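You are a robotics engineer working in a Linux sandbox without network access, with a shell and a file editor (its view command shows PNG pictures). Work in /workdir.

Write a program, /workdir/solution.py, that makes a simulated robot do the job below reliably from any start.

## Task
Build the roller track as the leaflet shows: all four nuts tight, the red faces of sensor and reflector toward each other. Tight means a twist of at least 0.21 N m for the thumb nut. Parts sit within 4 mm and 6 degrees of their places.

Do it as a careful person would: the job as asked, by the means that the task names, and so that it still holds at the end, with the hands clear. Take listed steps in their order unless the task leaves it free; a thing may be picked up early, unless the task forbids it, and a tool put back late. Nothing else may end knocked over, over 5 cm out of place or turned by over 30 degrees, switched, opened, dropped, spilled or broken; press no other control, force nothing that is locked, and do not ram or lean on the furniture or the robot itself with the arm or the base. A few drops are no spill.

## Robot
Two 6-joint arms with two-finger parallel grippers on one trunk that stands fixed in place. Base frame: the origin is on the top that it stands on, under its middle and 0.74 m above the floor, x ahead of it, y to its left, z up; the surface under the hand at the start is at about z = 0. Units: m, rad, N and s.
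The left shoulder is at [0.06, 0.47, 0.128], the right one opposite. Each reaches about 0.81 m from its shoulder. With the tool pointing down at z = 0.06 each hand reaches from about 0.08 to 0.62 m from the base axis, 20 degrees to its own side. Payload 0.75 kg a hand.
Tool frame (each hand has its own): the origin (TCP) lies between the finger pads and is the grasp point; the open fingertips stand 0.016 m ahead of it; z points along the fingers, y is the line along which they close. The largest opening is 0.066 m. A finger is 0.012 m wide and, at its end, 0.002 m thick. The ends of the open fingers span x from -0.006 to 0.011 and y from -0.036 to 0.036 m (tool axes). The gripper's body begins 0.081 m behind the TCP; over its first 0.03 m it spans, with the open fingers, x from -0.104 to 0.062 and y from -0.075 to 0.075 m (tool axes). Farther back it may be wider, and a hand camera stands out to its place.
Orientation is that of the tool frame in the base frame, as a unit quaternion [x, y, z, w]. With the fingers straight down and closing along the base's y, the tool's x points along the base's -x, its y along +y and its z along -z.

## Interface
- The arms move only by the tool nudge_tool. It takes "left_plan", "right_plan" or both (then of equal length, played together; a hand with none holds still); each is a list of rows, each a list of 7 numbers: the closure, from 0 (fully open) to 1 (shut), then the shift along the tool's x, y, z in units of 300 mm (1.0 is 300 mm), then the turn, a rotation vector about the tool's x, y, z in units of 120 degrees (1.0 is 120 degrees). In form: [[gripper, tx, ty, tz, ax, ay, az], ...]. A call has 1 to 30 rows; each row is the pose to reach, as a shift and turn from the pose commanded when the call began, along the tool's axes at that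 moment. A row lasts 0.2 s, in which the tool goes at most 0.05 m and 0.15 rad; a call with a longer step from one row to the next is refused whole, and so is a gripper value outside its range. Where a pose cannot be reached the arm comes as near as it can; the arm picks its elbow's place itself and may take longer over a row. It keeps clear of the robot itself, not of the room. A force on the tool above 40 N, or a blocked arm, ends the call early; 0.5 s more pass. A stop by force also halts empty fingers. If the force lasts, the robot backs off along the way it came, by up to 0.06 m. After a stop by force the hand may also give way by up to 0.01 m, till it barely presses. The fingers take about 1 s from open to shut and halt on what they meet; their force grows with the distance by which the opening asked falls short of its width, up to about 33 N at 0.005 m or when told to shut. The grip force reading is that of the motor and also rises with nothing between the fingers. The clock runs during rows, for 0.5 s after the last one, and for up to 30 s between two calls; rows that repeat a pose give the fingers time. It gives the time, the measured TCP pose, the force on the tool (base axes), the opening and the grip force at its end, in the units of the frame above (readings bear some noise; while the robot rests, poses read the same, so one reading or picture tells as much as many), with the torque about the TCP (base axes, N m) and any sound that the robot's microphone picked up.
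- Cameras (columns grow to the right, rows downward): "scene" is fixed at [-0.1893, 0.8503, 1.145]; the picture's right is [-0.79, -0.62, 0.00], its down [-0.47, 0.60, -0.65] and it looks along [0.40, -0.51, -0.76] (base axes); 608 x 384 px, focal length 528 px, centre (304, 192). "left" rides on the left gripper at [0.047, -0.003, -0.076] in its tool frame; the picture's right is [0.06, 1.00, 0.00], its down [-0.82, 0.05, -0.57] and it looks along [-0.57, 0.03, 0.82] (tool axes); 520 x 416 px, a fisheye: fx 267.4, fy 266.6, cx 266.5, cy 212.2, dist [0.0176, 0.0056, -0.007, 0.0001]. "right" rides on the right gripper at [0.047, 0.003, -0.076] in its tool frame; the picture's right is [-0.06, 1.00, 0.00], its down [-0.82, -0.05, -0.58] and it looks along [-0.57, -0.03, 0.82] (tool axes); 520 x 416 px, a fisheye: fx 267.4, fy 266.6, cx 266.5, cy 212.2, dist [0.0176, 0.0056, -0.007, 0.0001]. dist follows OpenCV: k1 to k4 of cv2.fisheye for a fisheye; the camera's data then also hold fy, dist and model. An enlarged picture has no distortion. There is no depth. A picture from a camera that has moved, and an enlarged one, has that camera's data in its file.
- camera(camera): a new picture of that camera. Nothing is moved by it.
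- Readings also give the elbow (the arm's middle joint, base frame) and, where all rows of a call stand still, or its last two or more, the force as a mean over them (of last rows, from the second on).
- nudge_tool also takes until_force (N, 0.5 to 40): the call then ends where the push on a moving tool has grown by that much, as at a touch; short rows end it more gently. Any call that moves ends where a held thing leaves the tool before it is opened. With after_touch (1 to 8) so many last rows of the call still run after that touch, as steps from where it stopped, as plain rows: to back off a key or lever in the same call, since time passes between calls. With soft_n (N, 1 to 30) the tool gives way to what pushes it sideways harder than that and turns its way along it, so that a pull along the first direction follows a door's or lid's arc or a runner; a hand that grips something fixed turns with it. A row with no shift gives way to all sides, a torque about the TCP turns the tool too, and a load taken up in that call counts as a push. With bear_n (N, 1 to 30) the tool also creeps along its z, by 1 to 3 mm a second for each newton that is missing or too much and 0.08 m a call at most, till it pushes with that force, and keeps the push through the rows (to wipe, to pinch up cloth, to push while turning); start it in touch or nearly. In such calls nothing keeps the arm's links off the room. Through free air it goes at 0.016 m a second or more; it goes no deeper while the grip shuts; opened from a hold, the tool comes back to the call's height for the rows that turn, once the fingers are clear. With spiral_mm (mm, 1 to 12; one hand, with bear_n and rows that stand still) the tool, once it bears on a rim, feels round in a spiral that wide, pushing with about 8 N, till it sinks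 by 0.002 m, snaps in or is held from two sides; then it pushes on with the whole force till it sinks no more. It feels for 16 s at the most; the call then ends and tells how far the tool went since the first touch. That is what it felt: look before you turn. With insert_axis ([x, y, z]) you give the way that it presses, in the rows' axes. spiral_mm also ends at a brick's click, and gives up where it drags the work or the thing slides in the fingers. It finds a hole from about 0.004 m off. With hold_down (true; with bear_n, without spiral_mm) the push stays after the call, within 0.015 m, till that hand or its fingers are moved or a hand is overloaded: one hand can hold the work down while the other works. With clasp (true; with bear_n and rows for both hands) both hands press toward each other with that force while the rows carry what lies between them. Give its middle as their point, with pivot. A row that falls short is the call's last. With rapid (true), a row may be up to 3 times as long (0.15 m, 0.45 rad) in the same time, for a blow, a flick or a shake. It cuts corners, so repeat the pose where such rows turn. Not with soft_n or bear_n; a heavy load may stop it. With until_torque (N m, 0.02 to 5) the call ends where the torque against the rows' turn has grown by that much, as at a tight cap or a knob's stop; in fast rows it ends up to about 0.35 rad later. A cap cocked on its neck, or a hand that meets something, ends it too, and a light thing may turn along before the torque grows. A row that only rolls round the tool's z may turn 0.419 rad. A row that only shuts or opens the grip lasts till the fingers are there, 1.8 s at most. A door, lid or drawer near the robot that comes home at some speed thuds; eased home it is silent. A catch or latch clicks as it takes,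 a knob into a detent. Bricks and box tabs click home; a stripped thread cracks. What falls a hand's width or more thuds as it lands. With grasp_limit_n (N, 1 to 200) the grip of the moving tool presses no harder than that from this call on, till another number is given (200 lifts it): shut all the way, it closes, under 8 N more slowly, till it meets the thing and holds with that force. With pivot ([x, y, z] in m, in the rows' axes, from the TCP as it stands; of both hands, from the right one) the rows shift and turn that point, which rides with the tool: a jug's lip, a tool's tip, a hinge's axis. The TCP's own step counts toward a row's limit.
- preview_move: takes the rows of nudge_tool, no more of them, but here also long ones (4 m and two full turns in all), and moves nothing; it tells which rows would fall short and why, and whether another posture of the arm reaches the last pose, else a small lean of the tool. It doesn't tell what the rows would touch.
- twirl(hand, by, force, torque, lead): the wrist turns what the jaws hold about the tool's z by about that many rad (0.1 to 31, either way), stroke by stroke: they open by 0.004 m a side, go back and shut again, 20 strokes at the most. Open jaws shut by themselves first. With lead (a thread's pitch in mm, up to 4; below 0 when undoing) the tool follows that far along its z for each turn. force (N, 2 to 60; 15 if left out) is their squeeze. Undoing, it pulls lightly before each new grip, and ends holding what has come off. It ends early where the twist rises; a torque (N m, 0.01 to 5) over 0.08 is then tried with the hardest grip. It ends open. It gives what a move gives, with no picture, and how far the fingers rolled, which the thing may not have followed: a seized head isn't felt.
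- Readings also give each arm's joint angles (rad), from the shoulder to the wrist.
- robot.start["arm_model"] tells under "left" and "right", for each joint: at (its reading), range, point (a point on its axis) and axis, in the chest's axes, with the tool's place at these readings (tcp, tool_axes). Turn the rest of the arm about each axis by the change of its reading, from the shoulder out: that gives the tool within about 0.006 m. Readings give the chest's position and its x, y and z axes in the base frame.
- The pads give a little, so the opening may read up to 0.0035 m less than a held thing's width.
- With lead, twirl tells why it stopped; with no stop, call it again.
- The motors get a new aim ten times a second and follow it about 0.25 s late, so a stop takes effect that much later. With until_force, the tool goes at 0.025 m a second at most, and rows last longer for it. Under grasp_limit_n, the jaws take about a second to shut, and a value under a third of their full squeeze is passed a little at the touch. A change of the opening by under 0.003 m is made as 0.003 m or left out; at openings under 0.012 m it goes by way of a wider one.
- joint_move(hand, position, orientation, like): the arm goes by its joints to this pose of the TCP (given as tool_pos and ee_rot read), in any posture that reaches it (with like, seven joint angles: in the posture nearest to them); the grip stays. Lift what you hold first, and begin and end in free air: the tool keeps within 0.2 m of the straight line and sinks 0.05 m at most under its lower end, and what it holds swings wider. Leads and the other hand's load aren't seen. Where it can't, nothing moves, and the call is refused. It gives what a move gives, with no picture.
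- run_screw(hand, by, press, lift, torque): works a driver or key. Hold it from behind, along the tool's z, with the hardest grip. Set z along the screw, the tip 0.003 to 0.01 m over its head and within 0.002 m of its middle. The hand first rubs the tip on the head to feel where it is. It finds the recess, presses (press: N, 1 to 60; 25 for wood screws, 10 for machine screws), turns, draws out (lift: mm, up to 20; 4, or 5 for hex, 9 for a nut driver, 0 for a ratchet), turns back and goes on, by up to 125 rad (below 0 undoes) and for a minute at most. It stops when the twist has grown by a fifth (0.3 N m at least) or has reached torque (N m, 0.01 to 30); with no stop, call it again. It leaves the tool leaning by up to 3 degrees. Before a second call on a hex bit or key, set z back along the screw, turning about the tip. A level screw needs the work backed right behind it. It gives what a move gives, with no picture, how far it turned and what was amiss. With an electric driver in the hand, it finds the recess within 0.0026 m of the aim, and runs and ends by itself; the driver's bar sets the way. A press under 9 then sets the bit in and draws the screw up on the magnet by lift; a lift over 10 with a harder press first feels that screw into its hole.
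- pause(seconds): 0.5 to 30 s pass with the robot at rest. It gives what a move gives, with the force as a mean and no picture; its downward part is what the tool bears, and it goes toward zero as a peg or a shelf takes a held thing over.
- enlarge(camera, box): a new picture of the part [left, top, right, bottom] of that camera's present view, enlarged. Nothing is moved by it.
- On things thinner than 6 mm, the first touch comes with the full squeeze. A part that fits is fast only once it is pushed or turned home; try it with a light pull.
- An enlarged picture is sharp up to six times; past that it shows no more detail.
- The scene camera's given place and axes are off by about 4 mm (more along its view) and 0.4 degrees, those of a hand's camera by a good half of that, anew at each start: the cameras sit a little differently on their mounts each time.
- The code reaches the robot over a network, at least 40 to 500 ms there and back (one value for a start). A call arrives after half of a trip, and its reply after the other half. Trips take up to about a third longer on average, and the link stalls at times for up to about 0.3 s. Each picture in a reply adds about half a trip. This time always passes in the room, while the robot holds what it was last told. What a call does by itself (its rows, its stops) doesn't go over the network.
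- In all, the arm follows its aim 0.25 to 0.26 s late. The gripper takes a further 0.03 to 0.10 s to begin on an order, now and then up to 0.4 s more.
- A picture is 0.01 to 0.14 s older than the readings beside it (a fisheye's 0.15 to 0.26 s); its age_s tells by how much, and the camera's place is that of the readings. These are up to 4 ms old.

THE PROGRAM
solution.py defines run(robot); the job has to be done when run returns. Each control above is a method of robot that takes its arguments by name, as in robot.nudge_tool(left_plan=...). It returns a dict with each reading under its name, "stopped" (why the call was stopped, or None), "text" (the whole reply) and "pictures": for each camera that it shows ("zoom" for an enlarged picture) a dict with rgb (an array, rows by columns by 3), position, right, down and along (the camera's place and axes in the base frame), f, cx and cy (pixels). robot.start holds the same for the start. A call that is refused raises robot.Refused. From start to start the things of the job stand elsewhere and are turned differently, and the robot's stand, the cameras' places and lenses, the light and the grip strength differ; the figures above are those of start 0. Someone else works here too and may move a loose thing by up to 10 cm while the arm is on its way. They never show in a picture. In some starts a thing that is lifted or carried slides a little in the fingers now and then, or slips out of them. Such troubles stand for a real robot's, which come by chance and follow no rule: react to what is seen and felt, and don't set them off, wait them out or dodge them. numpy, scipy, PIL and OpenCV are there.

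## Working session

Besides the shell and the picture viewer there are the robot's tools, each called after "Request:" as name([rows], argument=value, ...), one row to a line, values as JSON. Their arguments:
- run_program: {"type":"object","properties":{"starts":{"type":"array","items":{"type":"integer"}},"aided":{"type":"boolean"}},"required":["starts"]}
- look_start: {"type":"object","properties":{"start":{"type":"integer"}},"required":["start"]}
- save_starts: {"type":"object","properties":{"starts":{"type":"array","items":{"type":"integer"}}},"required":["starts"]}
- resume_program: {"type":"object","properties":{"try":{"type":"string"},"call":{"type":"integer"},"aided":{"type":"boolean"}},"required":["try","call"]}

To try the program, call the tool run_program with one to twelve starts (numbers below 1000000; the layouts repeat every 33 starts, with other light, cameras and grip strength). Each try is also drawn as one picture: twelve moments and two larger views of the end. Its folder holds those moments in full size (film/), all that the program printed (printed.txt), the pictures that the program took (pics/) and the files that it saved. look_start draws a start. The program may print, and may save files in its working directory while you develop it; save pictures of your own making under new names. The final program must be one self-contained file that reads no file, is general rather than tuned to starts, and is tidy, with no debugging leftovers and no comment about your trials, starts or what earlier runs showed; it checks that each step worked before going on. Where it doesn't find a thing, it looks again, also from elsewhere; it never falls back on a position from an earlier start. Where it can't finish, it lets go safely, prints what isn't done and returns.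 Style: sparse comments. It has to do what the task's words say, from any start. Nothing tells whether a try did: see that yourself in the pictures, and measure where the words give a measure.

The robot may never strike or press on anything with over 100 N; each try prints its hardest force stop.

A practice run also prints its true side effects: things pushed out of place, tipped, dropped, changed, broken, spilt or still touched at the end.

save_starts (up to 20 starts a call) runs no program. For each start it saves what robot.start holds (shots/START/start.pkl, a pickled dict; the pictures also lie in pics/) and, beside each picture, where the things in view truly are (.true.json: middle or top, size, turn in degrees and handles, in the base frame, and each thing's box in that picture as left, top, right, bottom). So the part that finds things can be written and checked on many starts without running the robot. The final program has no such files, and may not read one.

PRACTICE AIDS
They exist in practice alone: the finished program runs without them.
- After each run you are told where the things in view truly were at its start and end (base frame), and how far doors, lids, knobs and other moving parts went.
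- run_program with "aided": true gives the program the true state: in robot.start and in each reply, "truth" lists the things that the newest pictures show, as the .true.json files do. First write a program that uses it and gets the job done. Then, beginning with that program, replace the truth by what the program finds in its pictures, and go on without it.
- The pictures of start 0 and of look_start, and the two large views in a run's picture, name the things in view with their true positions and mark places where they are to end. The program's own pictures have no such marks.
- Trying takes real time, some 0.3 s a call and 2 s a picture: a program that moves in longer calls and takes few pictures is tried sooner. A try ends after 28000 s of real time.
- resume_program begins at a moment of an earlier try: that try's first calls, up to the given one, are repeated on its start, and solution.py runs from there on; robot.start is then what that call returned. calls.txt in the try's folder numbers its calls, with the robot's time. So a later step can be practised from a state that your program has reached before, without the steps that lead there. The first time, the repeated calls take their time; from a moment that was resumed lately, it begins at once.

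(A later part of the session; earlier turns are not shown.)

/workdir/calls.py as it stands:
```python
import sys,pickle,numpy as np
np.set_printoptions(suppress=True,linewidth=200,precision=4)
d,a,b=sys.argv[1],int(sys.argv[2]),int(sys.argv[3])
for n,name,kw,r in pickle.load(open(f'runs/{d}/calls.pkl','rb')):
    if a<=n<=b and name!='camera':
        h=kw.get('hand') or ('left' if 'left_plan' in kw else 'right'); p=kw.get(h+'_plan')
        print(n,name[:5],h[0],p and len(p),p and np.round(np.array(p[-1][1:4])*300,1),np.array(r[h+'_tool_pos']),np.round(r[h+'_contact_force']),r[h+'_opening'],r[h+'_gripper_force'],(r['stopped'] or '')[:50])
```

```bash
cd /workdir && cat src/a_base.py; cat cp.py spy.py devmain.py mk.sh build.sh
```

```text
"""Builds the roller track: the arms calibrate themselves on the base plate, find the parts and fit them in order."""
import copy
import functools
import itertools

import cv2
import numpy as np
from scipy.optimize import nnls
from scipy.spatial.transform import Rotation

PI = np.pi
UP = np.array([0.0, 0.0, 1.0])


class Failed(Exception):
    """A step that could not be done."""


# ---------------------------------------------------------------- geometry

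def pose(p=(0, 0, 0), R=None):
    T = np.eye(4)
    T[:3, 3] = p
    if R is not None:
        T[:3, :3] = R
    return T


def shift(x=0.0, y=0.0, z=0.0):
    return pose((x, y, z))


def rot_x(a):
    c, s = np.cos(a), np.sin(a)
    return np.array([[1, 0, 0, 0], [0, c, -s, 0], [0, s, c, 0], [0, 0, 0, 1.0]])


def rot_y(a):
    c, s = np.cos(a), np.sin(a)
    return np.array([[c, 0, s, 0], [0, 1, 0, 0], [-s, 0, c, 0], [0, 0, 0, 1.0]])


def rot_z(a):
    c, s = np.cos(a), np.sin(a)
    return np.array([[c, -s, 0, 0], [s, c, 0, 0], [0, 0, 1, 0], [0, 0, 0, 1.0]])


def planar(x, y, z, yaw):
    return shift(x, y, z) @ rot_z(yaw)


def inv(T):
    R = T[:3, :3].T
    return pose(-R @ T[:3, 3], R)


def apply(T, P):
    return np.asarray(P) @ T[:3, :3].T + T[:3, 3]


def exp6(v):
    return pose(v[:3], cv2.Rodrigues(np.array(v[3:6], float))[0])


def log6(T):
    return np.r_[T[:3, 3], Rotation.from_matrix(T[:3, :3]).as_rotvec()]


def blend(A, B, t):
    return A @ exp6(log6(inv(A) @ B) * t)


def yaw_of(T):
    return np.arctan2(T[1, 0], T[0, 0])


def wrap(a, period=2 * PI):
    return (a + period / 2) % period - period / 2


def norm(v):
    return np.linalg.norm(v, axis=-1)


def unit(v):
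    return v / (norm(v)[..., None] + 1e-12)


def lattice(low, high, step):
    return np.array(list(itertools.product(*[np.linspace(a, b, int((b - a) / step) + 2) for a, b, step in np.broadcast(low, high, step)])))


# -------------------------------------------------------------- kinematics

UPPER, CRANK, FORE, HAND, MAX_OPENING = 0.3, 0.05955, 0.3, 0.1998, 0.066
Q_LOW = np.array([-3.0, -1.7, 0.76, -2.0, 0.15, -2.95])
Q_HIGH = np.array([3.0, 1.2, 2.95, 2.0, 2.14, 2.95])


def shoulder(side):
    return np.array([0.06, 0.47 * side, 0.128])


def forward(side, q):
    T = pose(shoulder(side)) @ rot_z(-side * q[0]) @ rot_y(q[1]) @ shift(CRANK, 0, UPPER) @ rot_y(q[2])
    return T @ shift(z=FORE) @ rot_z(-side * q[3]) @ rot_y(q[4]) @ rot_z(-side * q[5]) @ shift(z=HAND)


def inverse(side, T):
    w = T[:3, 3] - T[:3, 2] * HAND - shoulder(side)
    heading, r = np.arctan2(w[1], w[0]), np.hypot(w[0], w[1])
    upper, crank = np.hypot(UPPER, CRANK), np.arctan2(CRANK, UPPER)
    c = (w @ w - upper ** 2 - FORE ** 2) / (2 * upper * FORE)
    if abs(c) > 1:
        return None
    bend = np.arccos(c)
    q1 = np.arctan2(r, w[2]) - np.arctan2(FORE * np.sin(bend), upper + FORE * c) - crank
    M = (rot_z(heading) @ rot_y(q1 + bend + crank)).T @ pose(R=T[:3, :3])
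    return np.array([-side * heading, q1, bend + crank, -side * np.arctan2(M[1, 2], M[0, 2]),
                     np.arccos(np.clip(M[2, 2], -1, 1)), -side * np.arctan2(M[2, 1], -M[2, 0])])


def jacobian(f, x, step=1e-5):
    y = f(x)
    return np.array([(f(x + step * e) - y) / step for e in np.eye(len(x))]).T


def friction(q):
    """Middle and half width of the band in which a joint's command may lie while the joint rests."""
    lever = CRANK * np.cos(q[1]) + UPPER * np.sin(q[1]) + FORE * np.sin(q[1] + q[2]) + 0.06 * np.sin(q[1] + q[2] + q[4])
    return (np.array([0, 0.002 - 0.04 * lever, -0.009, 0, 0, 0]),
            np.array([0.003, 0.001 + 0.027 * lever, 0.007, 0.0025, 0.004, 0.003]))


class Arm:
    """One arm. Its poses are true poses: the readings corrected by the calibrated joint offsets."""

    def __init__(self, robot, name):
        self.robot, self.name = robot, name
        self.side = 1 if name == "left" else -1
        self.offsets = np.zeros(6)
        self.mount = np.zeros(6)
        self.closure = 0.0
        self.held = None
        self.bench = self.open_view = None
        self.sense = self.aim = None
        self.read(robot.start)
        self.relax()

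    def read(self, reply):
        self.read_pose = pose(reply[self.name + "_tool_pos"], Rotation.from_quat(reply[self.name + "_ee_rot"]).as_matrix())
        q = np.delete(reply[self.name + "_joint angles"], 2)
        error = lambda x: log6(inv(self.read_pose) @ forward(self.side, x)) * [1, 1, 1, 0.15, 0.15, 0.15]
        J = jacobian(error, q)
        self.q = q - np.linalg.solve(J.T @ J + 0.03 * np.eye(6), J.T @ error(q))
        self.opening = reply[self.name + "_opening"]
        self.force = np.array(reply[self.name + "_contact_force"])
        self.twist = -self.read_pose[:3, 2] @ reply[self.name + "_moment"]

    @property
    def tool(self):
        return forward(self.side, self.q + self.offsets)

    def solve(self, T, margin=0.0):
        q = inverse(self.side, T)
        if q is None:
            return None
        q = q - self.offsets
        return q if np.all(q > Q_LOW + margin) and np.all(q < Q_HIGH - margin) else None

    def send(self, commands, opening=None, **options):
        """Plays joint commands as rows; steps too long for a row are divided."""
        if opening is not None:
            self.closure = float(np.clip(1 - opening / MAX_OPENING, 0, 1))
        rows, last = [], self.command
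        for q in commands:
            q = np.clip(q, Q_LOW - 0.05, Q_HIGH + 0.04)
            step = log6(inv(forward(self.side, last)) @ forward(self.side, q))
            n = int(max(norm(step[:3]) / 0.046, norm(step[3:]) / 0.138)) + 1
            rows += [last + (q - last) * (i + 1) / n for i in range(n)]
            last = q
        for k in range(0, len(rows), 30):
            start = inv(forward(self.side, self.command))
            plan = [[self.closure, *(log6(start @ forward(self.side, q)) / ([0.3] * 3 + [2 * PI / 3] * 3)).tolist()] for q in rows[k:k + 30]]
            try:
                reply = self.robot.nudge_tool(**{self.name + "_plan": plan}, **options)
            except self.robot.Refused as refusal:
                raise Failed("a move was refused: %s" % refusal)
            self.command = rows[k:k + 30][-1]
            self.read(reply)
            if reply["stopped"]:
                self.relax()
                return reply["stopped"]
        return None

    def follow(self, path, opening=None, free=True, rest=1, **options):
        """Runs through joint targets, leading each joint by its friction. With free, nothing is expected to be touched."""
        middle, band = friction(self.q)
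        lead = np.clip((self.command - self.q - middle) / band, -1, 1)
        commands, last, before = [], self.q, self.q
        for q in path:
            turned = np.abs(q - last) > 0.0007
            lead = np.where(turned, np.sign(q - last), lead)
            last = np.where(turned, q, last)
            middle, band = friction(q)
            commands.append(last + middle + lead * band)
        commands += commands[-1:] * rest
        stopped = self.send(commands, opening, **options)
        if free and not stopped:
            middle, band = friction(self.q)
            moved = np.abs(self.q - before) > 0.002
            slack = np.clip((self.command - self.q - middle) / band, -1, 1)
            self.command = self.q + middle + band * np.where(moved, lead, slack)
        return stopped

    def line(self, T, step=0.03):
        """Joint targets along the straight way to T, easing in and out."""
        start = self.tool
        way = log6(inv(start) @ T)
        n = int(max(norm(way[:3]) / step, norm(way[3:]) / 0.09) * 1.3) + 1
        return self.through([blend(start, T, ease((i + 1) / n)) for i in range(n)])

    def through(self, poses):
        path = [self.solve(T, -0.05) for T in poses]
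        if any(q is None for q in path) or np.abs(np.diff(path + path[-1:], axis=0)).max() > 1:
            raise Failed("a pose is out of the %s arm's reach" % self.name)
        return path

    def sweep(self, q0, q1):
        """Joint targets from q0 to q1, evenly in the joints."""
        poses = [forward(self.side, q0 + (q1 - q0) * t) for t in np.linspace(0, 1, 5)]
        steps = np.array([log6(inv(a) @ b) for a, b in zip(poses, poses[1:])])
        n = int(4 * max(norm(steps[:, :3]).max() / 0.04, norm(steps[:, 3:]).max() / 0.125) * 1.25) + 1
        return [q0 + (q1 - q0) * ease((i + 1) / n) for i in range(n)]

    def arc(self, T, grip, a, b):
        """Joint targets that turn a thing held at T clockwise about its upright axis, from the angle a to b."""
        n = int(abs(b - a) / 0.13 * 1.25) + 1
        return self.through([T @ rot_z(-a - (b - a) * ease((i + 1) / n)) @ grip for i in range(n)])

    def approach(self, T, point, lever):
        """Comes down to T with each joint turning one way only, so that its friction stays the same."""
        goal, above = self.through([T, shift(z=0.01) @ T])
        rise = above - goal
        self.sense = np.where(rise > 0, -1, 1)
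        back = -self.sense * np.maximum(np.abs(rise), 0.008)
        stopped = self.follow([goal + k * back for k in (1.8, 1.8, 1.5, 1.2, 1.0)])
        self.aim = self.q
        for k in (0.5, 0.2, 0.0):
            stopped = stopped or self.creep(forward(self.side, goal + k * back + self.offsets), point, lever)
        return stopped

    def creep(self, T, point, lever):
        """Goes on toward T as the approach did. Most of all, it keeps a point of the tool and the yaw in line."""
        goal, = self.through([T])

        def error(q):
            tool = forward(self.side, q + self.offsets)
            turn = log6(tool @ inv(T))[3:]
            return np.r_[apply(tool, point) * [1, 1, 0.35], turn * [0.05, 0.05, lever], 0.02 * q]
        J = jacobian(error, goal)
        change = self.sense * nnls(J * self.sense, J @ (goal - self.aim))[0]
        n = int(norm(T[:3, 3] - self.tool[:3, 3]) / 0.004) + 2
        stopped = self.send([self.command + change * min(1, (i + 1) / n) for i in range(n + 1)])
        self.aim = 0.4 * (self.aim + change) + 0.6 * self.q
        return stopped

    def grip(self, opening, rows=2):
        self.send([self.command] * rows, opening)

    def feel_down(self):
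        """Presses lightly downward and feels round till the held thing sinks."""
        self.send([self.command] * 2, bear_n=6, spiral_mm=4, insert_axis=(-self.read_pose[2, :3]).tolist())
        self.relax()

    def relax(self):
        """Takes the command to lie amid the friction band, as after a control that moved the tool by itself."""
        self.command = self.q + friction(self.q)[0]


def ease(t):
    """Progress that speeds up in the first fifth of the time and slows down in the last."""
    if t < 0.2:
        return t * t / 0.32
    return 1 - (1 - t) ** 2 / 0.32 if t > 0.8 else (t - 0.1) / 0.8

import glob,re,gzip,pickle,os,sys
exec(open('/workdir/lib.py').read()); exec(open('/workdir/spy.py').read())
np.set_printoptions(precision=3)
def note(*w):
    if VERB: print(*w)
VERB=False
def cps(d): return sorted(int(re.search(r'cp_(\d+)',f)[1]) for f in glob.glob(f'/workdir/runs/{d}/cp_*.pkl'))
def load(d,n): return restore(f'/workdir/runs/{d}/cp_{n}.pkl',None)
class Views:
    def __init__(s,d,job=None): s.R={r['n']:r for r in pickle.load(open(f'/workdir/runs/{d}/views.pkl','rb'))}; s.job=job
    def __iter__(s): return iter(s.R)
    def __getitem__(s,n):
        r=s.R[n]
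        class A: pass
        a=A(); a.name=r['arm']; a.side=1 if a.name=='left' else -1; a.offsets,a.mount,a.bench=r['offsets'],r['mount'],r['bench']
        if s.job: a=s.job.arms[a.side<0]
        v=object.__new__(View); v.arm=a
        for k in ('q','opening','rgb','focal','centre','dist','on_tool'): setattr(v,k,r[k])
        v.image=cv2.GaussianBlur(v.rgb.astype(np.float32),(0,0),.7); v.update(); v.r=r
        return v
def log(d): return [(int(m[1]),m[2]) for l in open(f'/workdir/runs/{d}/log.txt') for m in [re.match(r'(\d+) (.*)',l)] if m]
S28=[f'028_start{s}' for s in (0,2,3,5,7,9,12,13,17,22,24,25)]
import pickle as _pickle, time as _time, os as _os, sys as _sys
np.set_printoptions(suppress=True,linewidth=200,precision=3)
class Spy:
    def __init__(s,robot,n=0):
        s.robot=robot; s.start=robot.start; s.Refused=robot.Refused; s.log=[]; s.n=n; s.pics=0; s.t=0
    def __getattr__(s,name):
        if name.startswith('_'): raise AttributeError(name)
        f=getattr(s.robot,name)
        def call(**kw):
            s.n+=1
            r=f(**kw); s.t=r.get('time_s',s.t)
            s.log.append((s.n,name,kw,{k:v for k,v in r.items() if k!='pictures'}))
            if r.get('stopped'): note('!',name,str(r['stopped'])[:160])
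            return r
        return call
T0=_time.time(); SPY=None; LOG=[]; VIEWS=[]
def note(*w):
    LOG.append('%d %s'%(SPY.n if SPY else 0,' '.join(str(x) for x in w)))
    with open('log.txt','a') as f: f.write(LOG[-1]+'\n')
_CL=('Job','Arm','Calibration','Cell','Part','Seat','Grid','Grip','Move','Reach')
def _flat(o,memo):
    if isinstance(o,Spy): return ('@robot',)
    n=type(o).__name__
    if n in _CL or n=='View':
        if id(o) in memo: return ('@ref',id(o))
        memo[id(o)]=1
        return ('@obj',id(o),n,{k:_flat(v,memo) for k,v in o.__dict__.items() if not(n=='View' and k in('rgb','image','free')) and not(n=='Grid' and k=='xy')})
    if isinstance(o,list): return ['@list']+[_flat(x,memo) for x in o]
    if isinstance(o,tuple): return ('@tuple',)+tuple(_flat(x,memo) for x in o)
    if isinstance(o,dict): return ('@dict',)+tuple((_flat(k,memo),_flat(v,memo)) for k,v in o.items())
    return o
def _unflat(o,memo,robot):
    if isinstance(o,list): return [_unflat(x,memo,robot) for x in o[1:]]
    if isinstance(o,tuple):
        if o[0]=='@robot': return robot
        if o[0]=='@ref': return memo[o[1]]
        if o[0]=='@tuple': return tuple(_unflat(x,memo,robot) for x in o[1:])
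        if o[0]=='@dict': return {_unflat(k,memo,robot):_unflat(v,memo,robot) for k,v in o[1:]}
        x=object.__new__(globals()[o[2]]); memo[o[1]]=x
        for k,v in o[3].items(): setattr(x,k,_unflat(v,memo,robot))
        if o[2]=='Part':
            for k,v in dict(lie=0,upright=np.eye(4),tried=[],refound=False).items(): x.__dict__.setdefault(k,v)
        if o[2]=='Grip': x.__dict__.setdefault('along',0)
        if o[2]=='Seat': x.__dict__.setdefault('snug',False)
        if o[2]=='Job':
            for k,v in dict(ghosts=[],rng=np.random.default_rng(0)).items(): x.__dict__.setdefault(k,v)
            for a in x.arms:
                if getattr(a,'open_view',None): a.open_view.rgb=np.zeros((416,520,3),'u1'); a.open_view.update()
        if o[2]=='Cell': x.grid=Cell(x.plate0 if hasattr(x,'plate0') else shift(0,x.grid.low[1]+.8)).grid; x.grid.xy=x.grid.xy[:x.floor.shape[0],:x.floor.shape[1]]
        return x
    return o
def checkpoint(job):
    import gzip
    with gzip.open('cp_%d.pkl'%SPY.n,'wb',1) as f: _pickle.dump(_flat(job,{}),f)
def restore(f,robot):
    import gzip
    return _unflat(_pickle.load(gzip.open(f,'rb')),{},robot)
def start_job(robot,resume=None):
    global SPY
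    SPY=Spy(robot,int(resume.split('_')[-1][:-4]) if resume else 0)
    if resume:
        job=restore(resume,SPY)
        if 'left_tool_pos' in robot.start:
            for a in job.arms: a.read(robot.start)
        for a in job.arms:
            if not getattr(a,'open_view',None):
                a.open_view=job.look(a); a.open_view.opening=.066; a.open_view.update()
    else: job=Job(SPY)
    look=Job.look
    def logged(self,arm):
        v=look(self,arm); SPY.pics+=1
        VIEWS.append(dict(n=SPY.n,arm=arm.name,q=v.q,opening=v.opening,rgb=v.rgb,focal=v.focal,centre=v.centre,dist=v.dist,on_tool=v.on_tool,offsets=arm.offsets,mount=arm.mount,bench=arm.bench,
            held=arm.held and (arm.held[0].kind,arm.held[1],arm.held[0].lie),parts=self.cell and [(p.kind,p.T,p.fitted,p.lie) for p in self.cell.parts],plate=self.calibration.plate,truth=SPY.log[-1][3].get('truth')))
        return v
    Job.look=logged
    return job
def finish():
    _pickle.dump(SPY.log,open('calls.pkl','wb')); _pickle.dump(VIEWS,open('views.pkl','wb'))
    print('calls',SPY.n,'pics',SPY.pics,'t',SPY.t,'real',round(_time.time()-T0),'cpu',round(_time.process_time()))
def run(robot):
    import traceback
    job=start_job(robot,RESUME)
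    try:
        if not RESUME:
            job.survey(); note('parts',len(job.cell.parts))
        job.seats=job.seats[:STEPS] if STEPS>1 else job.seats
        job.build()
    except Exception as e:
        note(traceback.format_exc()[-700:]); print('EXC',repr(e))
    try: job.finish()
    except Exception as e: print('FINISH',repr(e))
    print([s.name for s in job.seats if not s.done],sum('FAILED' in l for l in LOG))
    finish()
#!/bin/bash
# mk.sh STEPS [checkpoint]
cd /workdir; if [ -n "$2" ]; then R="'/workdir/runs/$2'"; else R=None; fi
echo "STEPS=$1; RESUME=$R" > cfg.py; ./build.sh "spy.py ${MAIN:-devmain.py} cfg.py"; python -c "import solution"
#!/bin/bash
cd /workdir; cat src/*.py > lib.py; cat src/*.py $1 > solution.py
```

```bash
cd /workdir && cat src/b_vision.py src/c_calib.py
```

```text
# ------------------------------------------------------------------ vision

def ramp(v, low, high):
    return np.clip((v - low) / (high - low), 0, 1)


def bench_colour(pictures):
    """The colour of the green bench top in a camera; all other colours are judged against it."""
    c = np.concatenate([cv2.blur(p[:200, 60:-60].astype(np.float32), (5, 5))[::3, ::3].reshape(-1, 3) for p in pictures]) + 2
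    red, blue = np.log(c[:, 0] / c[:, 1]), np.log(c[:, 2] / c[:, 1])
    green = -(red + blue) / 2
    plain = (np.abs(red - blue) < 0.35) & (green < 0.42) & (c[:, 1] > 0.55 * np.percentile(c[:, 1], 85))
    pick = plain & (np.abs(green - np.percentile(green[plain], 75)) < 0.03)
    return np.median(c[pick], axis=0)


def tones(c):
    """Redness, blueness and lightness of colours that are given relative to the bench top."""
    c = np.log(c + 0.04)
    return c[..., 0] - c[..., 1], c[..., 2] - c[..., 1], c.mean(-1)


COLOURS = {
    "bench": lambda r, b, light: ramp(np.hypot(r, b), 0.075, 0.035) * ramp(light, -1.2, -0.8),
    "greenish": lambda r, b, light: ramp(np.hypot(r, b), 0.17, 0.07) * ramp(light, -1.0, -0.6),
    "plate": lambda r, b, light: ramp(np.hypot(r - 0.02, b - 0.135), 0.075, 0.04),
    "grey": lambda r, b, light: ramp(np.hypot(r - 0.105, b - 0.09), 0.09, 0.05),
    "white": lambda r, b, light: COLOURS["grey"](r, b, light) * ramp(light, -0.3, 0.0),
    "steel": lambda r, b, light: COLOURS["grey"](r, b, light) * ramp(light, -0.55, 0.1),
    "black": lambda r, b, light: COLOURS["grey"](r, b, light) * ramp(light, -0.15, -0.35),
    "yellow": lambda r, b, light: ramp(b, -0.2, -0.35) * ramp(r, 0.34, 0.27),
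    "orange": lambda r, b, light: ramp(r, 0.3, 0.42) * ramp(b, -0.06, -0.16),
    "red": lambda r, b, light: ramp(r, 0.3, 0.45) * ramp(b, -0.16, -0.06),
    "warm": lambda r, b, light: ramp(r, 0.15, 0.4),
    "blue": lambda r, b, light: ramp(b - r, 0.22, 0.38),
    "any": lambda r, b, light: np.ones_like(r)}


def colour(kind, c):
    """How well colours relative to the bench top fit a class, from 0 to 1."""
    return COLOURS[kind](*tones(c))


class View:
    """A picture of a hand camera. Its pose follows the arm's calibration."""

    def __init__(self, arm, picture):
        self.arm, self.q, self.opening = arm, arm.q, arm.opening
        self.rgb = picture["rgb"]
        self.image = cv2.GaussianBlur(self.rgb.astype(np.float32), (0, 0), 0.7)
        self.focal = np.array([picture["f"], picture.get("fy", picture["f"])])
        self.centre = np.array([picture["cx"], picture["cy"]]) - 0.5
        self.dist = picture.get("dist")
        axes = Rotation.from_matrix(np.array([picture[k] for k in ("right", "down", "along")]).T).as_matrix()
        self.on_tool = inv(forward(arm.side, arm.q)) @ pose(picture["position"], axes)
        self.update()

    def placed(self, offsets, mount):
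        return forward(self.arm.side, self.q + offsets) @ self.on_tool @ exp6(mount)

    def update(self):
        self.tool = forward(self.arm.side, self.q + self.arm.offsets)
        self.T = self.placed(self.arm.offsets, self.arm.mount)
        self.free = np.zeros(self.rgb.shape[:2], np.uint8)
        cv2.circle(self.free, tuple(int(c) for c in self.centre), int(self.focal[0]), 255, -1)
        for finger in fingers(self.opening):
            self.cover(apply(self.tool, finger))

    def project(self, P):
        Q = (P - self.T[:3, 3]) @ self.T[:3, :3]
        r = np.hypot(Q[..., 0], Q[..., 1]) + 1e-9
        t = np.minimum(np.arctan2(r, Q[..., 2]), 1.5)
        k, t2 = self.dist, t * t
        scale = t * (1 + t2 * (k[0] + t2 * (k[1] + t2 * (k[2] + t2 * k[3])))) / r
        return Q[..., :2] * scale[..., None] * self.focal + self.centre

    def cover(self, outline, margin=3):
        """Marks a closed outline in space as hiding what lies behind it."""
        dense = np.concatenate([np.linspace(a, b, 8) for a, b in zip(outline, np.roll(outline, -1, 0))])
        pixels = [np.round(self.project(dense)).astype(np.int32)]
        cv2.fillPoly(self.free, pixels, 0)
        cv2.polylines(self.free, pixels, True, 0, 2 * margin)

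    def lookup(self, image, uv):
        flat = uv.reshape(-1, 2).astype(np.float32)
        count = len(flat)
        grid = np.pad(flat, ((0, -count % 256 or 256 * (count == 0)), (0, 0))).reshape(-1, 256, 2)
        values = cv2.remap(image, grid, None, cv2.INTER_LINEAR)
        return values.reshape(-1, *image.shape[2:])[:count].reshape(*uv.shape[:-1], *image.shape[2:])

    def colours(self, uv):
        """Colours relative to the bench top. What is overexposed counts as white, whatever the camera's colour cast."""
        raw = self.lookup(self.image, uv)
        c, clipped = raw / self.arm.bench, ramp(raw.min(-1, keepdims=True), 235, 252)
        return c + clipped * (c.max(-1, keepdims=True) * np.float32([1, 0.9, 0.985]) - c)

    def sees(self, uv):
        return self.lookup(self.free, uv) > 250


def fingers(opening):
    """Outlines of the fingers in the tool frame, as the hand's camera sees them."""
    shape = np.array([[-0.001, 0, 0.016], [0.009, 0, 0.016], [0.009, 0.002, 0.016], [0.017, 0.022, -0.028], [0.027, 0.026, -0.04],
                      [0.027, 0.03, -0.06], [0.03, 0.06, -0.075], [-0.02, 0.03, -0.08], [-0.028, 0.007, -0.06], [-0.029, 0.0055, -0.043]])
    return [(shape + [0, opening / 2, 0]) * [1, s, 1] for s in (1, -1)]


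class Edges:
    """Points on the edges of a thing, with their directions and the colours to be seen inside and outside."""

    def __init__(self):
        self.parts = []

    def add(self, points, along, outward, inside, outside="any"):
        points = np.atleast_2d(points)
        self.parts.append((points, np.broadcast_to(along, points.shape), np.broadcast_to(outward, points.shape), inside, outside))

    def line(self, a, b, outward, inside, outside="any", step=0.004):
        a, b = np.asarray(a, float), np.asarray(b, float)
        n = max(1, int(norm(b - a) / step))
        self.add(a + (b - a) * ((np.arange(n) + 0.5) / n)[:, None], unit(b - a), outward, inside, outside)

    def polygon(self, corners, z, inside, outside="any", step=0.004):
        corners = np.c_[corners, np.full(len(corners), z)]
        for a, b in zip(corners, np.roll(corners, -1, 0)):
            self.line(a, b, np.cross(unit(b - a), UP), inside, outside, step)

    def box(self, eye, low, high, inside, outside="any", step=0.004, rounding=0.0003):
        """The silhouette of a box with rounded edges as seen from eye."""
        ends = np.array([np.add(low, rounding), np.subtract(high, rounding)])
        for i, j, k in ((0, 1, 2), (1, 2, 0), (2, 0, 1)):
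            for m, n in itertools.product((0, 1), repeat=2):
                if ((eye[j] - ends[m, j]) * (2 * m - 1) > 0) != ((eye[k] - ends[n, k]) * (2 * n - 1) > 0):
                    line = ends.copy()
                    line[:, j], line[:, k] = ends[m, j], ends[n, k]
                    outward = unit(np.cross(line[1] - line[0], eye - line[0]))
                    outward *= np.sign(outward[j] * (2 * m - 1) + outward[k] * (2 * n - 1))
                    self.line(*(line + rounding * outward), outward, inside, outside, step)

    def rod(self, eye, a, b, radius, inside, outside="any", step=0.004):
        """The two long silhouettes of a cylinder."""
        along = unit(b - a)
        toward = eye - a - along * ((eye - a) @ along)
        lean = min(radius / norm(toward), 1.0)
        for s in (1, -1):
            outward = unit(toward) * lean + s * np.cross(along, unit(toward)) * np.sqrt(1 - lean ** 2)
            self.line(a + radius * outward, b + radius * outward, outward, inside, outside, step)

    def hole(self, centre, radius, count=10, axis=UP):
        a = np.arange(count) * 2 * PI / count
        outward = np.outer(np.cos(a), [1, 0, 0]) + np.outer(np.sin(a), np.cross(axis, [1, 0, 0]))
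        self.add(centre + radius * outward, np.cross(axis, outward), outward, "dark")

    def arrays(self):
        points, along, outward = (np.concatenate([p[i] for p in self.parts]) for i in range(3))
        cues = np.concatenate([[p[3] + " " + p[4]] * len(p[0]) for p in self.parts])
        return points, along, outward, cues


def hidden(eye, points, boxes):
    """Which points lie behind one of the boxes (pose, low corner, high corner), seen from eye."""
    behind = np.zeros(len(points), bool)
    for T, low, high in boxes:
        back = inv(T)
        start = apply(back, eye)
        way = apply(back, points) - start
        way[np.abs(way) < 1e-9] = 1e-9
        a, b = (low - start) / way, (high - start) / way
        enter, leave = np.minimum(a, b).max(1), np.maximum(a, b).min(1)
        behind |= (enter < leave) & (enter > 0) & (enter < 0.995)
    return behind


def trace(view, edges, T, reach, boxes=()):
    """Searches across each visible model edge. Gives points, pixels found, normals and their quality."""
    points, along, outward, cues = edges(apply(inv(T), view.T[:3, 3])).arrays()
    uv = view.project(apply(T, points))
    keep = view.sees(uv)
    keep[keep] = ~hidden(view.T[:3, 3], apply(T, points[keep]), boxes)
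    points, along, outward, cues, uv = points[keep], along[keep], outward[keep], cues[keep], uv[keep]
    tangent = unit(view.project(apply(T, points + along * 1e-4)) - uv)
    normal = tangent[:, ::-1] * [1, -1]
    normal *= np.where(((view.project(apply(T, points + outward * 1e-4)) - uv) * normal).sum(1) < 0, -1, 1)[:, None]
    step, pad = 0.5, 5
    s = np.arange(-int(reach / step) - pad, int(reach / step) + pad + 1) * step
    line = uv[:, None] + s[:, None] * normal[:, None]
    c = sum(view.colours(line + k * tangent[:, None]) for k in (-1.2, 0, 1.2)) / 3
    change = norm(c[:, pad + 2:2 - pad] - c[:, pad - 2:-2 - pad])
    ridge = norm(2 * c[:, pad:-pad] - c[:, pad + 3:3 - pad] - c[:, pad - 3:-3 - pad])
    fits = np.zeros_like(change)
    for cue in np.unique(cues):
        inside, outside = cue.split()
        rows = cues == cue
        inner, outer = c[rows, :-2 * pad], c[rows, 2 * pad:]
        if inside == "light":
            fits[rows] = ramp(tones(inner)[2] - tones(outer)[2], 0.05, 0.25)
        elif inside == "dark":
            fits[rows] = ramp(tones(outer)[2] - tones(inner)[2], 0.05, 0.25)
        elif inside == "seam":
            change[rows] = ridge[rows]
            fits[rows] = ramp(ridge[rows] / (norm(inner - outer) + 0.02), 0.5, 1.5)
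        elif inside == "any":
            fits[rows] = ramp(norm(inner - outer) / norm(inner + outer + 0.1), 0.03, 0.1)
        else:
            fits[rows] = np.maximum(colour(inside, inner) - 0.8 * colour(inside, outer), 0)
        fits[rows] *= colour(outside, outer)
    peak = np.zeros_like(change, bool)
    peak[:, 1:-1] = (change[:, 1:-1] >= change[:, :-2]) & (change[:, 1:-1] > change[:, 2:])
    s, line = s[pad:-pad], line[:, pad:-pad]
    quality = fits * peak * view.sees(line) * ramp(change, 0.02, 0.08)
    best = np.clip((quality * np.sqrt(change) * np.exp(-0.7 * (s / reach) ** 2)).argmax(1), 1, len(s) - 2)
    i = np.arange(len(best))
    a, b, d = change[i, best - 1], change[i, best], change[i, best + 1]
    found = s[best] + step * np.clip((a - d) / (2 * np.minimum(a - 2 * b + d, -1e-6)), -1, 1)
    return points, uv + found[:, None] * normal, normal, quality[i, best]


class Fit:
    """The pose that brings a model's edges onto those in the views, starting from a guess with covariance."""

    def __init__(self, views, edges, guess, covariance, reaches=(7, 4, 2.5), boxes=(), start=None):
        prior = np.linalg.inv(covariance)
        T = guess if start is None else start
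        for reach in reaches:
            found = [(view, *trace(view, edges, T, reach, boxes)) for view in views]
            for _ in range(3):
                misses, rows, qualities = [], [], []
                for view, points, pixels, normal, quality in found:
                    at = [(view.project(apply(T, points + d)) * normal).sum(1) for d in np.r_[[[0, 0, 0]], np.eye(3) * 1e-5]]
                    slope = (np.array(at[1:]) - at[0]).T / 1e-5
                    misses.append(at[0] - (pixels * normal).sum(1))
                    rows.append(np.c_[slope, np.cross(points, slope)])
                    qualities.append(quality)
                miss, J, quality = np.concatenate(misses), np.concatenate(rows), np.concatenate(qualities)
                weight = quality / (1 + (miss / (0.3 * reach)) ** 2) ** 2 / (0.6 + 0.25 * reach) ** 2
                self.information, self.pull = J.T @ (J * weight[:, None]), J.T @ (miss * weight)
                step = -np.linalg.solve(self.information + prior, self.pull + prior @ log6(inv(guess) @ T))
                self.pull = self.pull + self.information @ step
                T = T @ exp6(step)
        self.T = T
        self.seen = len(miss)
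        self.points = np.concatenate([f[1] for f in found])
        self.agree = quality * ramp(np.abs(miss), 2.0, 1.0)
        self.support = self.agree.sum()
        self.score = self.support / max(self.seen, 1)
        self.covariance = np.linalg.inv(self.information + prior)
        pixels = np.concatenate([f[0].project(apply(T, f[1])) + 1000 * i for i, f in enumerate(found)])
        crowd = ramp(norm(pixels[:, None] - pixels), 3.5, 0).sum(1)
        change = log6(inv(guess) @ T)
        self.merit = ((self.agree - 0.2) / crowd).sum() - 0.5 * change @ prior @ change


def wobble(view, T, distance=0.0003, angle=0.002):
    """The uncertainty of a view's own pose, expressed as a covariance of the pose T."""
    C = inv(T) @ view.T
    A = np.eye(6)
    A[:3, 3:] = np.cross(np.eye(3), C[:3, 3])
    return A @ spread(*[distance] * 3, *[angle] * 3) @ A.T


def spread(*sigmas):
    return np.diag(np.square(sigmas))


class Grid:
    """A raster over the bench; rows run along x and columns along y."""

    def __init__(self, low, high, cell):
        self.low, self.cell = np.array(low), cell
        x, y = np.meshgrid(np.arange(low[0], high[0], cell), np.arange(low[1], high[1], cell), indexing="ij")
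        self.xy = np.stack([x, y], -1)

    def at(self, z):
        return np.concatenate([self.xy, np.full(self.xy.shape[:2] + (1,), z)], -1)

    def paint(self, view, z):
        """The view's colours on the level z, and how well it sees each cell."""
        points = self.at(z)
        uv = view.project(points)
        ray = view.T[:3, 3] - points
        steep = ray[..., 2] / norm(ray)
        return view.colours(uv), (view.sees(uv) * ramp(steep, 0.4, 0.9) * (0.3 / norm(ray))).astype(np.float32)

    def share(self, views, z, kind):
        """How much of a colour class the views see on the level z, and how well they see each cell."""
        total, weights = 0.0, 0.0
        for view in views:
            c, weight = self.paint(view, z)
            total, weights = total + colour(kind, c) * weight, weights + weight
        return total / (weights + 1e-3), weights

    def stencil(self, rectangles, yaw):
        """A kernel that takes the weighted means over rectangles (x0, x1, y0, y1, weight) turned by yaw."""
        n = int(max(np.hypot(max(map(abs, r[:2])), max(map(abs, r[2:4]))) for r in rectangles) / self.cell) + 2
        i, j = np.mgrid[-n:n + 1, -n:n + 1] * self.cell
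        x, y = i * np.cos(yaw) + j * np.sin(yaw), j * np.cos(yaw) - i * np.sin(yaw)
        kernel = np.zeros(x.shape)
        for x0, x1, y0, y1, weight in rectangles:
            area = np.clip(np.minimum(x - x0, x1 - x) / self.cell + 0.5, 0, 1) * np.clip(np.minimum(y - y0, y1 - y) / self.cell + 0.5, 0, 1)
            kernel += weight * area / area.sum()
        return kernel.astype(np.float32)

    def match(self, image, rectangles, yaw):
        return cv2.filter2D(image.astype(np.float32), -1, self.stencil(rectangles, yaw), borderType=cv2.BORDER_CONSTANT)

    def peaks(self, scores, yaws, count, least, apart):
        """The best (score, x, y, yaw) in a stack of score maps, one for each yaw."""
        scores = np.array(scores)
        best, which = scores.max(0), scores.argmax(0)
        found = []
        while len(found) < count:
            at = np.unravel_index(best.argmax(), best.shape)
            if best[at] < least:
                break
            yaw = yaws[which[at]]
            found.append((float(best[at]), *self.xy[at], yaw))
            d = self.xy - self.xy[at]
            best[(np.abs(d @ [np.cos(yaw), np.sin(yaw)]) < apart[0]) & (np.abs(d @ [-np.sin(yaw), np.cos(yaw)]) < apart[1])] = -9
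        return found


# ------------------------------------------- the base plate and calibration
# Plate frame: origin amid the four studs at bench level, x along the flow, y toward the sensor's side.

PLATE_TOP, STUD_TOP = 0.012, 0.080
PLATE_LOW, PLATE_HIGH = np.array([-0.15, -0.105, 0.0]), np.array([0.225, 0.105, PLATE_TOP])
STUDS = [(x, y) for y in (0.088, -0.088) for x in (-0.125, 0.125)]
LETTERING = [np.array(outline) / 1000 for outline in (
    [(-64.2, 9.2), (-77.5, 9.2), (-77.5, -8.8), (-73.6, -8.8), (-73.6, -2.1), (-64.3, -2.1), (-64.3, 0.8), (-73.6, 0.8), (-73.6, 6.3), (-64.2, 6.3)],
    [(-61.3, 9.2), (-61.3, -8.8), (-47.8, -8.8), (-47.8, -5.8), (-57.5, -5.8), (-57.5, 9.2)],
    [(-36.6 + 9.3 * np.cos(a), 0.1 + 9.5 * np.sin(a)) for a in np.arange(14) * PI / 7],
    [(-36.6 + 5.4 * np.cos(a), 0.2 - 6.4 * np.sin(a)) for a in np.arange(10) * PI / 5],
    [(-26.2, 9.2), (-21.4, -8.8), (-17, -8.8), (-13.8, 4.6), (-10.6, -8.8), (-6, -8.8), (-1.3, 9.2), (-5.2, 9.2), (-8.2, -4.2), (-11.4, 9.2), (-15.8, 9.2), (-19.2, -4.6), (-22.2, 9.2)],
    [(80, 0), (47.8, 16), (47.8, 4), (7.8, 4), (7.8, -4), (47.8, -4), (47.8, -16)])]


def plate_edges(eye):
    edges = Edges()
    for outline in LETTERING:
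        edges.polygon(outline, PLATE_TOP, "light", step=0.005)
    corners = np.array([(-0.1497, -0.1047), (0.2247, -0.1047), (0.2247, 0.1047), (-0.1497, 0.1047)])
    for a, b in zip(corners, np.roll(corners, -1, 0)):
        outward = np.cross(np.r_[unit(b - a), 0], UP)
        z = 0.0006 if (eye[:2] - a) @ outward[:2] > 0 else PLATE_TOP - 0.0005
        edges.line([*a, z], [*b, z], outward, "dark", "greenish", step=0.005)
    return edges


def plate_candidates(view):
    """Rough poses of the plate in a view whose own pose is still uncertain."""
    grid = Grid((0.08, -0.62), (0.62, 0.42), 0.004)
    c, weight = grid.paint(view, PLATE_TOP)
    seen = weight > 0
    plate, bench, white = (colour(kind, c) * seen for kind in ("plate", "bench", "white"))
    body = [(-0.14, 0.215, -0.095, 0.095, 1.0), (-0.14, 0.215, 0.11, 0.14, -0.2), (-0.14, 0.215, -0.14, -0.11, -0.2),
            (-0.185, -0.155, -0.1, 0.1, -0.2), (0.23, 0.26, -0.1, 0.1, -0.1)]
    mark = [(-0.078, 0.075, -0.009, 0.009, 0.5), (-0.078, 0.075, 0.018, 0.03, -0.25), (-0.078, 0.075, -0.03, -0.018, -0.25)]
    yaws = -PI / 2 + np.radians(np.arange(-15, 16, 3))
    scores = [grid.match(plate - bench, body, a) + grid.match(white, mark, a) for a in yaws]
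    return [planar(x, y, 0, yaw) for _, x, y, yaw in grid.peaks(scores, yaws, 3, 0.1, (0.02, 0.02))]


class Calibration:
    """Estimates the plate's pose and both arms' joint offsets and camera mounts from views of the plate."""

    ARM_SIGMA = [0.015, 0.008, 0.008, 0.05, 0.05, 0.05, 0.002, 0.002, 0.0025, 0.003, 0.003, 0.003]

    def __init__(self, arms):
        self.arms = arms
        self.records = []
        self.centre = np.r_[0.34, 0.0, -PI / 2, np.zeros(24)]
        self.sigma = np.r_[0.3, 0.5, 0.3, self.ARM_SIGMA, self.ARM_SIGMA]
        self.x = self.centre.copy()
        self.covariance = spread(*self.sigma)

    @property
    def plate(self):
        return planar(self.x[0], self.x[1], 0, self.x[2])

    def expected(self, view, x):
        """The plate's pose in the view's camera frame."""
        own = x[3:].reshape(2, 12)[self.arms.index(view.arm)]
        return inv(view.placed(own[:6], own[6:])) @ planar(x[0], x[1], 0, x[2])

    def slopes(self, view):
        back = inv(self.expected(view, self.x))
        return jacobian(lambda x: log6(back @ self.expected(view, x)), self.x)

    def measure(self, view, boxes=()):
        """Fits the plate in a view, searching as widely as the calibration is still uncertain."""
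        view.update()
        J = self.slopes(view)
        covariance = J @ self.covariance @ J.T + wobble(view, self.plate)
        if np.trace(covariance[:2, :2]) < 0.004 ** 2:
            fit = Fit([view], plate_edges, self.plate, covariance, (6, 3.5, 2), boxes)
            return fit if fit.support > 40 and fit.score > 0.4 else None
        loose = covariance + spread(0.01, 0.01, 0.002, 0.01, 0.01, 0.03)
        fits = [Fit([view], plate_edges, T, loose, (16, 12, 9, 6, 4, 3), boxes) for T in plate_candidates(view) + [self.plate]]
        fit = Fit([view], plate_edges, max(fits, key=lambda f: f.support).T, loose, (4, 2.5, 2), boxes)
        lettering = fit.agree[np.all(np.abs(fit.points[:, :2]) < [0.1, 0.03], axis=1)].sum()
        return fit if lettering > 35 and fit.score > 0.45 else None

    def add(self, view, boxes=()):
        fit = self.measure(view, boxes)
        if fit:
            spoil = np.linalg.inv(2 * np.eye(6) + fit.information @ wobble(view, fit.T, 0.0002, 0.0007))
            self.records.append([view, inv(fit.T) @ view.T, spoil @ fit.information, spoil @ fit.pull, None])
            self.solve()
        return fit

    def solve(self):
        for _ in range(3):
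            H = np.diag(self.sigma ** -2.0)
            g = H @ (self.x - self.centre)
            for record in self.records:
                if record[4] is None or len(self.records) <= 8:
                    record[4] = self.slopes(record[0])
                view, back, information, pull, J = record
                miss = log6(back @ self.expected(view, self.x))
                trust = 1 / max(1.0, miss @ information @ miss / 15) if len(self.records) > 5 else 1.0
                H += trust * J.T @ information @ J
                g += trust * J.T @ (information @ miss + pull)
            step = np.linalg.solve(H, g)
            self.x = self.x - step
            if np.abs(step).max() < 0.001:
                break
        self.covariance = np.linalg.inv(H)
        for arm, own in zip(self.arms, self.x[3:].reshape(2, 12)):
            arm.offsets, arm.mount = own[:6], own[6:]
```

```bash
cd /workdir && cat lg.py vw2.py; python lg.py 034_start19 1005 1200 | cut -c1-200
```

```text
import sys,re
d,a,b=sys.argv[1],int(sys.argv[2]),int(sys.argv[3]); skip=sys.argv[4] if len(sys.argv)>4 else None
for l in open(f'runs/{d}/log.txt'):
    m=re.match(r'(\d+) ',l)
    if m and a<=int(m[1])<=b and not(skip and re.search(skip,l)): print(re.sub(r' +',' ',l.rstrip()).replace('[ ','[')[:125])
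exec(open('cp.py').read())
import off
def show(v,over=True):
    im=np.clip((v.rgb/v.arm.bench)**.7*[150,170,150]*1.1,0,255).astype('u1')[...,::-1].copy(); r=v.r
    L=[(Part(k,T,*f[1:]),T,(0,200,0)) for k,T,*f in r['parts'] or []] if not r['held'] else [(Part(r['held'][0],np.eye(4),*r['held'][2:]),v.tool@inv(r['held'][1]),(0,0,255))]
    for p,T,c in L*over:
        for u in v.project(apply(T,p.edges(apply(inv(T),v.T[:3,3])).arrays()[0])):
            if 0<=u[0]<519 and 0<=u[1]<415: im[int(u[1]+.5),int(u[0]+.5)]=c
    cv2.putText(im,str(r['n']),(4,16),0,.6,(0,255,255),2); return im
if __name__=='__main__':
    V=Views(sys.argv[1]); N=[int(n) for n in sys.argv[2:]]
    off.tile([show(V[n]) for n in N],min(len(N),int(os.environ.get('COLS',3))),sc=float(os.environ.get('SC',1)))
1006 in hand end stop 52 0.67 [0.2 0.1 0.1 -1.9 -4.9 -0.8]
1010 == right end stop -> end stop 0.0 tilt 0
1013 refine end stop 72 1.0 1.0 [-0.2 -0.1 1.8 -0. -0.1 1.4]
1015 refine end stop 72 0.93 0.93 [0.2 0. 1.5 -0. -0.1 1.4]
1018 grip [1.1 0.2 0.7 1.4 0.3 -3.9] [1.6 0.6 1.8 0.8 -0.5 -6.7] 0.0193
1021 in hand end stop 52 0.83 [-0.1 -0.5 -0.3 8.4 11.6 -4.9]
1024 in hand end stop 52 0.72 [-0.2 0.1 -0.5 -2.1 11.6 -5. ]
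1024 plate 3 0.58 [-0. -0.5 0.1]
1028 above [-1.1 -0.2 2.7 -1.1 -0.2 3.3]
1030 in hand end stop 53 0.72 [-0.8 0.1 -0.3 -1.8 27.6 -7. ]
1030 plate 4 0.5 [-0. -0.6 0.1]
1030 level 0.007 [-0.6 0. 0.9 -0.6 -0.1 1.9] [1.5 1. 3.7]
1032 in hand end stop 53 0.78 [-1.2 0.2 -0.1 -4.1 39.5 -3.5]
1032 plate 3 0.79 [-0. -0.4 0. ]
1032 level 0.08 [-0.3 0.3 1.8 -0.3 0.3 2.7] [1.6 0.4 8.9]
1036 confirm end stop 72 1.0 1.0 False [0.5 0.4 0.3 0.1 -0.4 -2. ]
1036 == left sensor -> [0.177 -0. ] 2.5 tilt 0
1039 refine sensor 79 0.65 0.65 [0.1 -0.1 0.4 0.2 -0.3 10.6]
1041 refine sensor 103 0.78 0.78 [0.3 0.1 0.3 -0.1 -0.9 -10.3]
1044 grip [0.3 0.2 -1.5 -0.9 2. 6.8] [0.4 0.4 -1.2 -1.5 3. 4.6] 0.021
1047 in hand sensor 71 0.86 [0.7 -0.2 -0.1 2. -10.2 -2.8]
1050 in hand sensor 72 0.88 [0.9 -0.1 -0.2 0.3 -13.5 -2. ]
1052 in hand sensor 72 0.82 [1.2 -0.4 -0.3 -3.2 -13.2 -2.8]
1056 == right sensor -> sensor 0.0 tilt 0
1060 refine sensor 79 0.63 0.63 [-0.9 0.4 0.5 -0.2 0.1 -1.6]
1062 refine sensor 103 0.71 0.71 [-1.3 0.4 1.6 0.3 -0.1 3.5]
1065 grip [-0.1 -0.4 0.4 -0. -2.9 -0.7] [-0.1 -0.1 0.8 -2. -3.2 -0.6] 0.021
1068 in hand sensor 73 0.84 [-0. 0.1 -0.2 -2.5 5.9 -1.6]
1071 in hand sensor 73 0.61 [-0.2 -0.6 -0.4 -2.5 8.8 4.9]
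1071 plate 86 0.4 [0.3 -0.7 -0.2]
1075 above [-0.9 0. 2.2 -0.9 -0.1 2.2]
1077 in hand sensor 72 0.57 [-0.2 -0.9 -0.5 -3.8 15.8 4.8]
1077 plate 71 0.38 [0.3 -0.3 -0.2]
1077 level 0.007 [-0.2 -1. 5.1 -0.2 -1. 5.2] [3.9 2.5 12.9]
1079 in hand sensor 72 0.64 [-0.1 -0.7 -0.2 -2.2 12.2 3.6]
1079 plate 85 0.4 [0.4 -0.6 -0.2]
1083 above [0.3 0.4 3.7 0.3 0.5 3.7]
1086 in hand sensor 72 0.58 [-0.8 -0.6 0. -0.2 15.4 3.6]
1086 plate 39 0.5 [0. -0.5 -0.1]
1086 level 0.007 [-1.3 0.4 -5.7 -1.3 -0.2 -6.2] [19.3 16.4 6.9] felt
1090 confirm sensor 103 0.67 0.68 False [-0.5 0. -0. 0.2 0.3 0.5]
1092 refine sensor 111 0.78 0.78 [-0.3 1.1 1. 0.2 -0.2 -24.8]
1092 face sensor 0 0.75
1092 == left reflector -> [0.177 -0. ] 6.0 tilt 35
1095 refine reflector 109 0.9 0.9 [2. 0.4 -1. 0.6 -0. 23.6]
1097 refine reflector 139 0.85 0.85 [-0. 0.7 -0.5 0.8 -0.1 7.4]
1100 grip [-1.1 0.7 -0.8 3.4 2.9 -2.8] [-0.6 0.5 0.8 2.8 -4. -0.3] 0.0329
1103 in hand reflector 101 0.81 [0.2 -0.4 1. -12.7 -1.2 -1.9]
1105 in hand reflector 100 0.76 [-0.1 0.3 0.7 -0.3 6.8 0.7]
1107 in hand reflector 100 0.81 [-0.1 -0.5 0.8 -10. 1.4 -0. ]
1111 == right reflector -> reflector 0.0 tilt 0
1114 refine reflector 79 0.87 0.87 [-1. -1. 0.1 0.5 -0.2 -7. ]
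1116 refine reflector 87 0.8 0.8 [-0.4 -0.1 1.9 0.7 -0.1 -8.9]
1119 grip [-1.9 1.2 0. 2.2 -0.9 10.4] [-2.2 0.8 1.1 1.4 -1.1 10.9] 0.0208
1122 in hand reflector 66 0.55 [-0.6 0.5 0.4 6.3 0.6 -0.7]
1125 in hand reflector 66 0.9 [-1.4 0.1 0.7 -0.4 1.5 -1.2]
1125 plate 9 0.99 [-0.4 -0. 0. ]
1129 above [-0.4 0.5 2.7 -0.4 0.5 2.6]
1131 in hand reflector 66 0.91 [-1.4 0.2 0.7 -0.8 3.3 -2. ]
1131 plate 8 1.0 [-0. 0. 0.]
1131 level 0.007 [-0.8 0.1 1. -0.8 0.2 1. ] [0.5 1.2 5.7]
1133 in hand reflector 66 0.85 [-1.3 0.2 0.8 0.2 0.5 -2. ]
1133 plate 8 0.88 [-0.1 -0. 0. ]
1133 level 0.08 [-0.7 0.2 2.2 -0.7 0.2 2.1] [1.5 2.4 13. ]
1137 confirm reflector 87 0.9 0.9 False [-0.4 0.5 0.2 0.1 0.2 1.6]
1140 refine reflector 139 0.53 0.53 [0.2 1.4 0.1 0. -0.1 9.4]
1140 face reflector 0 0.75
```

```bash
cd /workdir && COLS=4 SC=0.75 timeout 200 python vw2.py 034_start19 1036 1077 1086 1090 1092 1125 1137 1140; python calls.py 034_start19 1083 1093 | cut -c1-220
```

```text
1083 nudge r 3 [-0.3  0.2  2.1] [ 0.4396 -0.2276  0.0864] [2. 1. 4.] 0.021 31.3 
1084 nudge r 5 [-0.4  0.2 10.4] [ 0.4398 -0.2284  0.0753] [2. 1. 5.] 0.021 31.4 
1085 nudge r 2 [0. 0. 0.] [ 0.438  -0.2296  0.0695] [19. 16.  7.] 0.021 31.3 
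1087 nudge r 2 [0. 0. 0.] [ 0.4361 -0.243   0.0646] [4. 1. 2.] 0.034 0.1 
1088 nudge r 3 [ 11.4   1.6 -23.6] [ 0.4293 -0.256   0.0742] [-0. -0. -8.] 0.034 0.0 
1089 nudge r 7 [-11.4  -7.9 -70.5] [ 0.4394 -0.2413  0.1547] [-12.  -8.  -5.] 0.066 0.1 
1091 nudge r 18 [-14.4  68.5  19.5] [ 0.3723 -0.2301  0.1323] [11.  8.  0.] 0.066 0.2 
1093 nudge r 12 [  93.7 -225.7 -120.5] [ 0.2949 -0.4595  0.263 ] [8. 1. 4.] 0.066 0.1 
```

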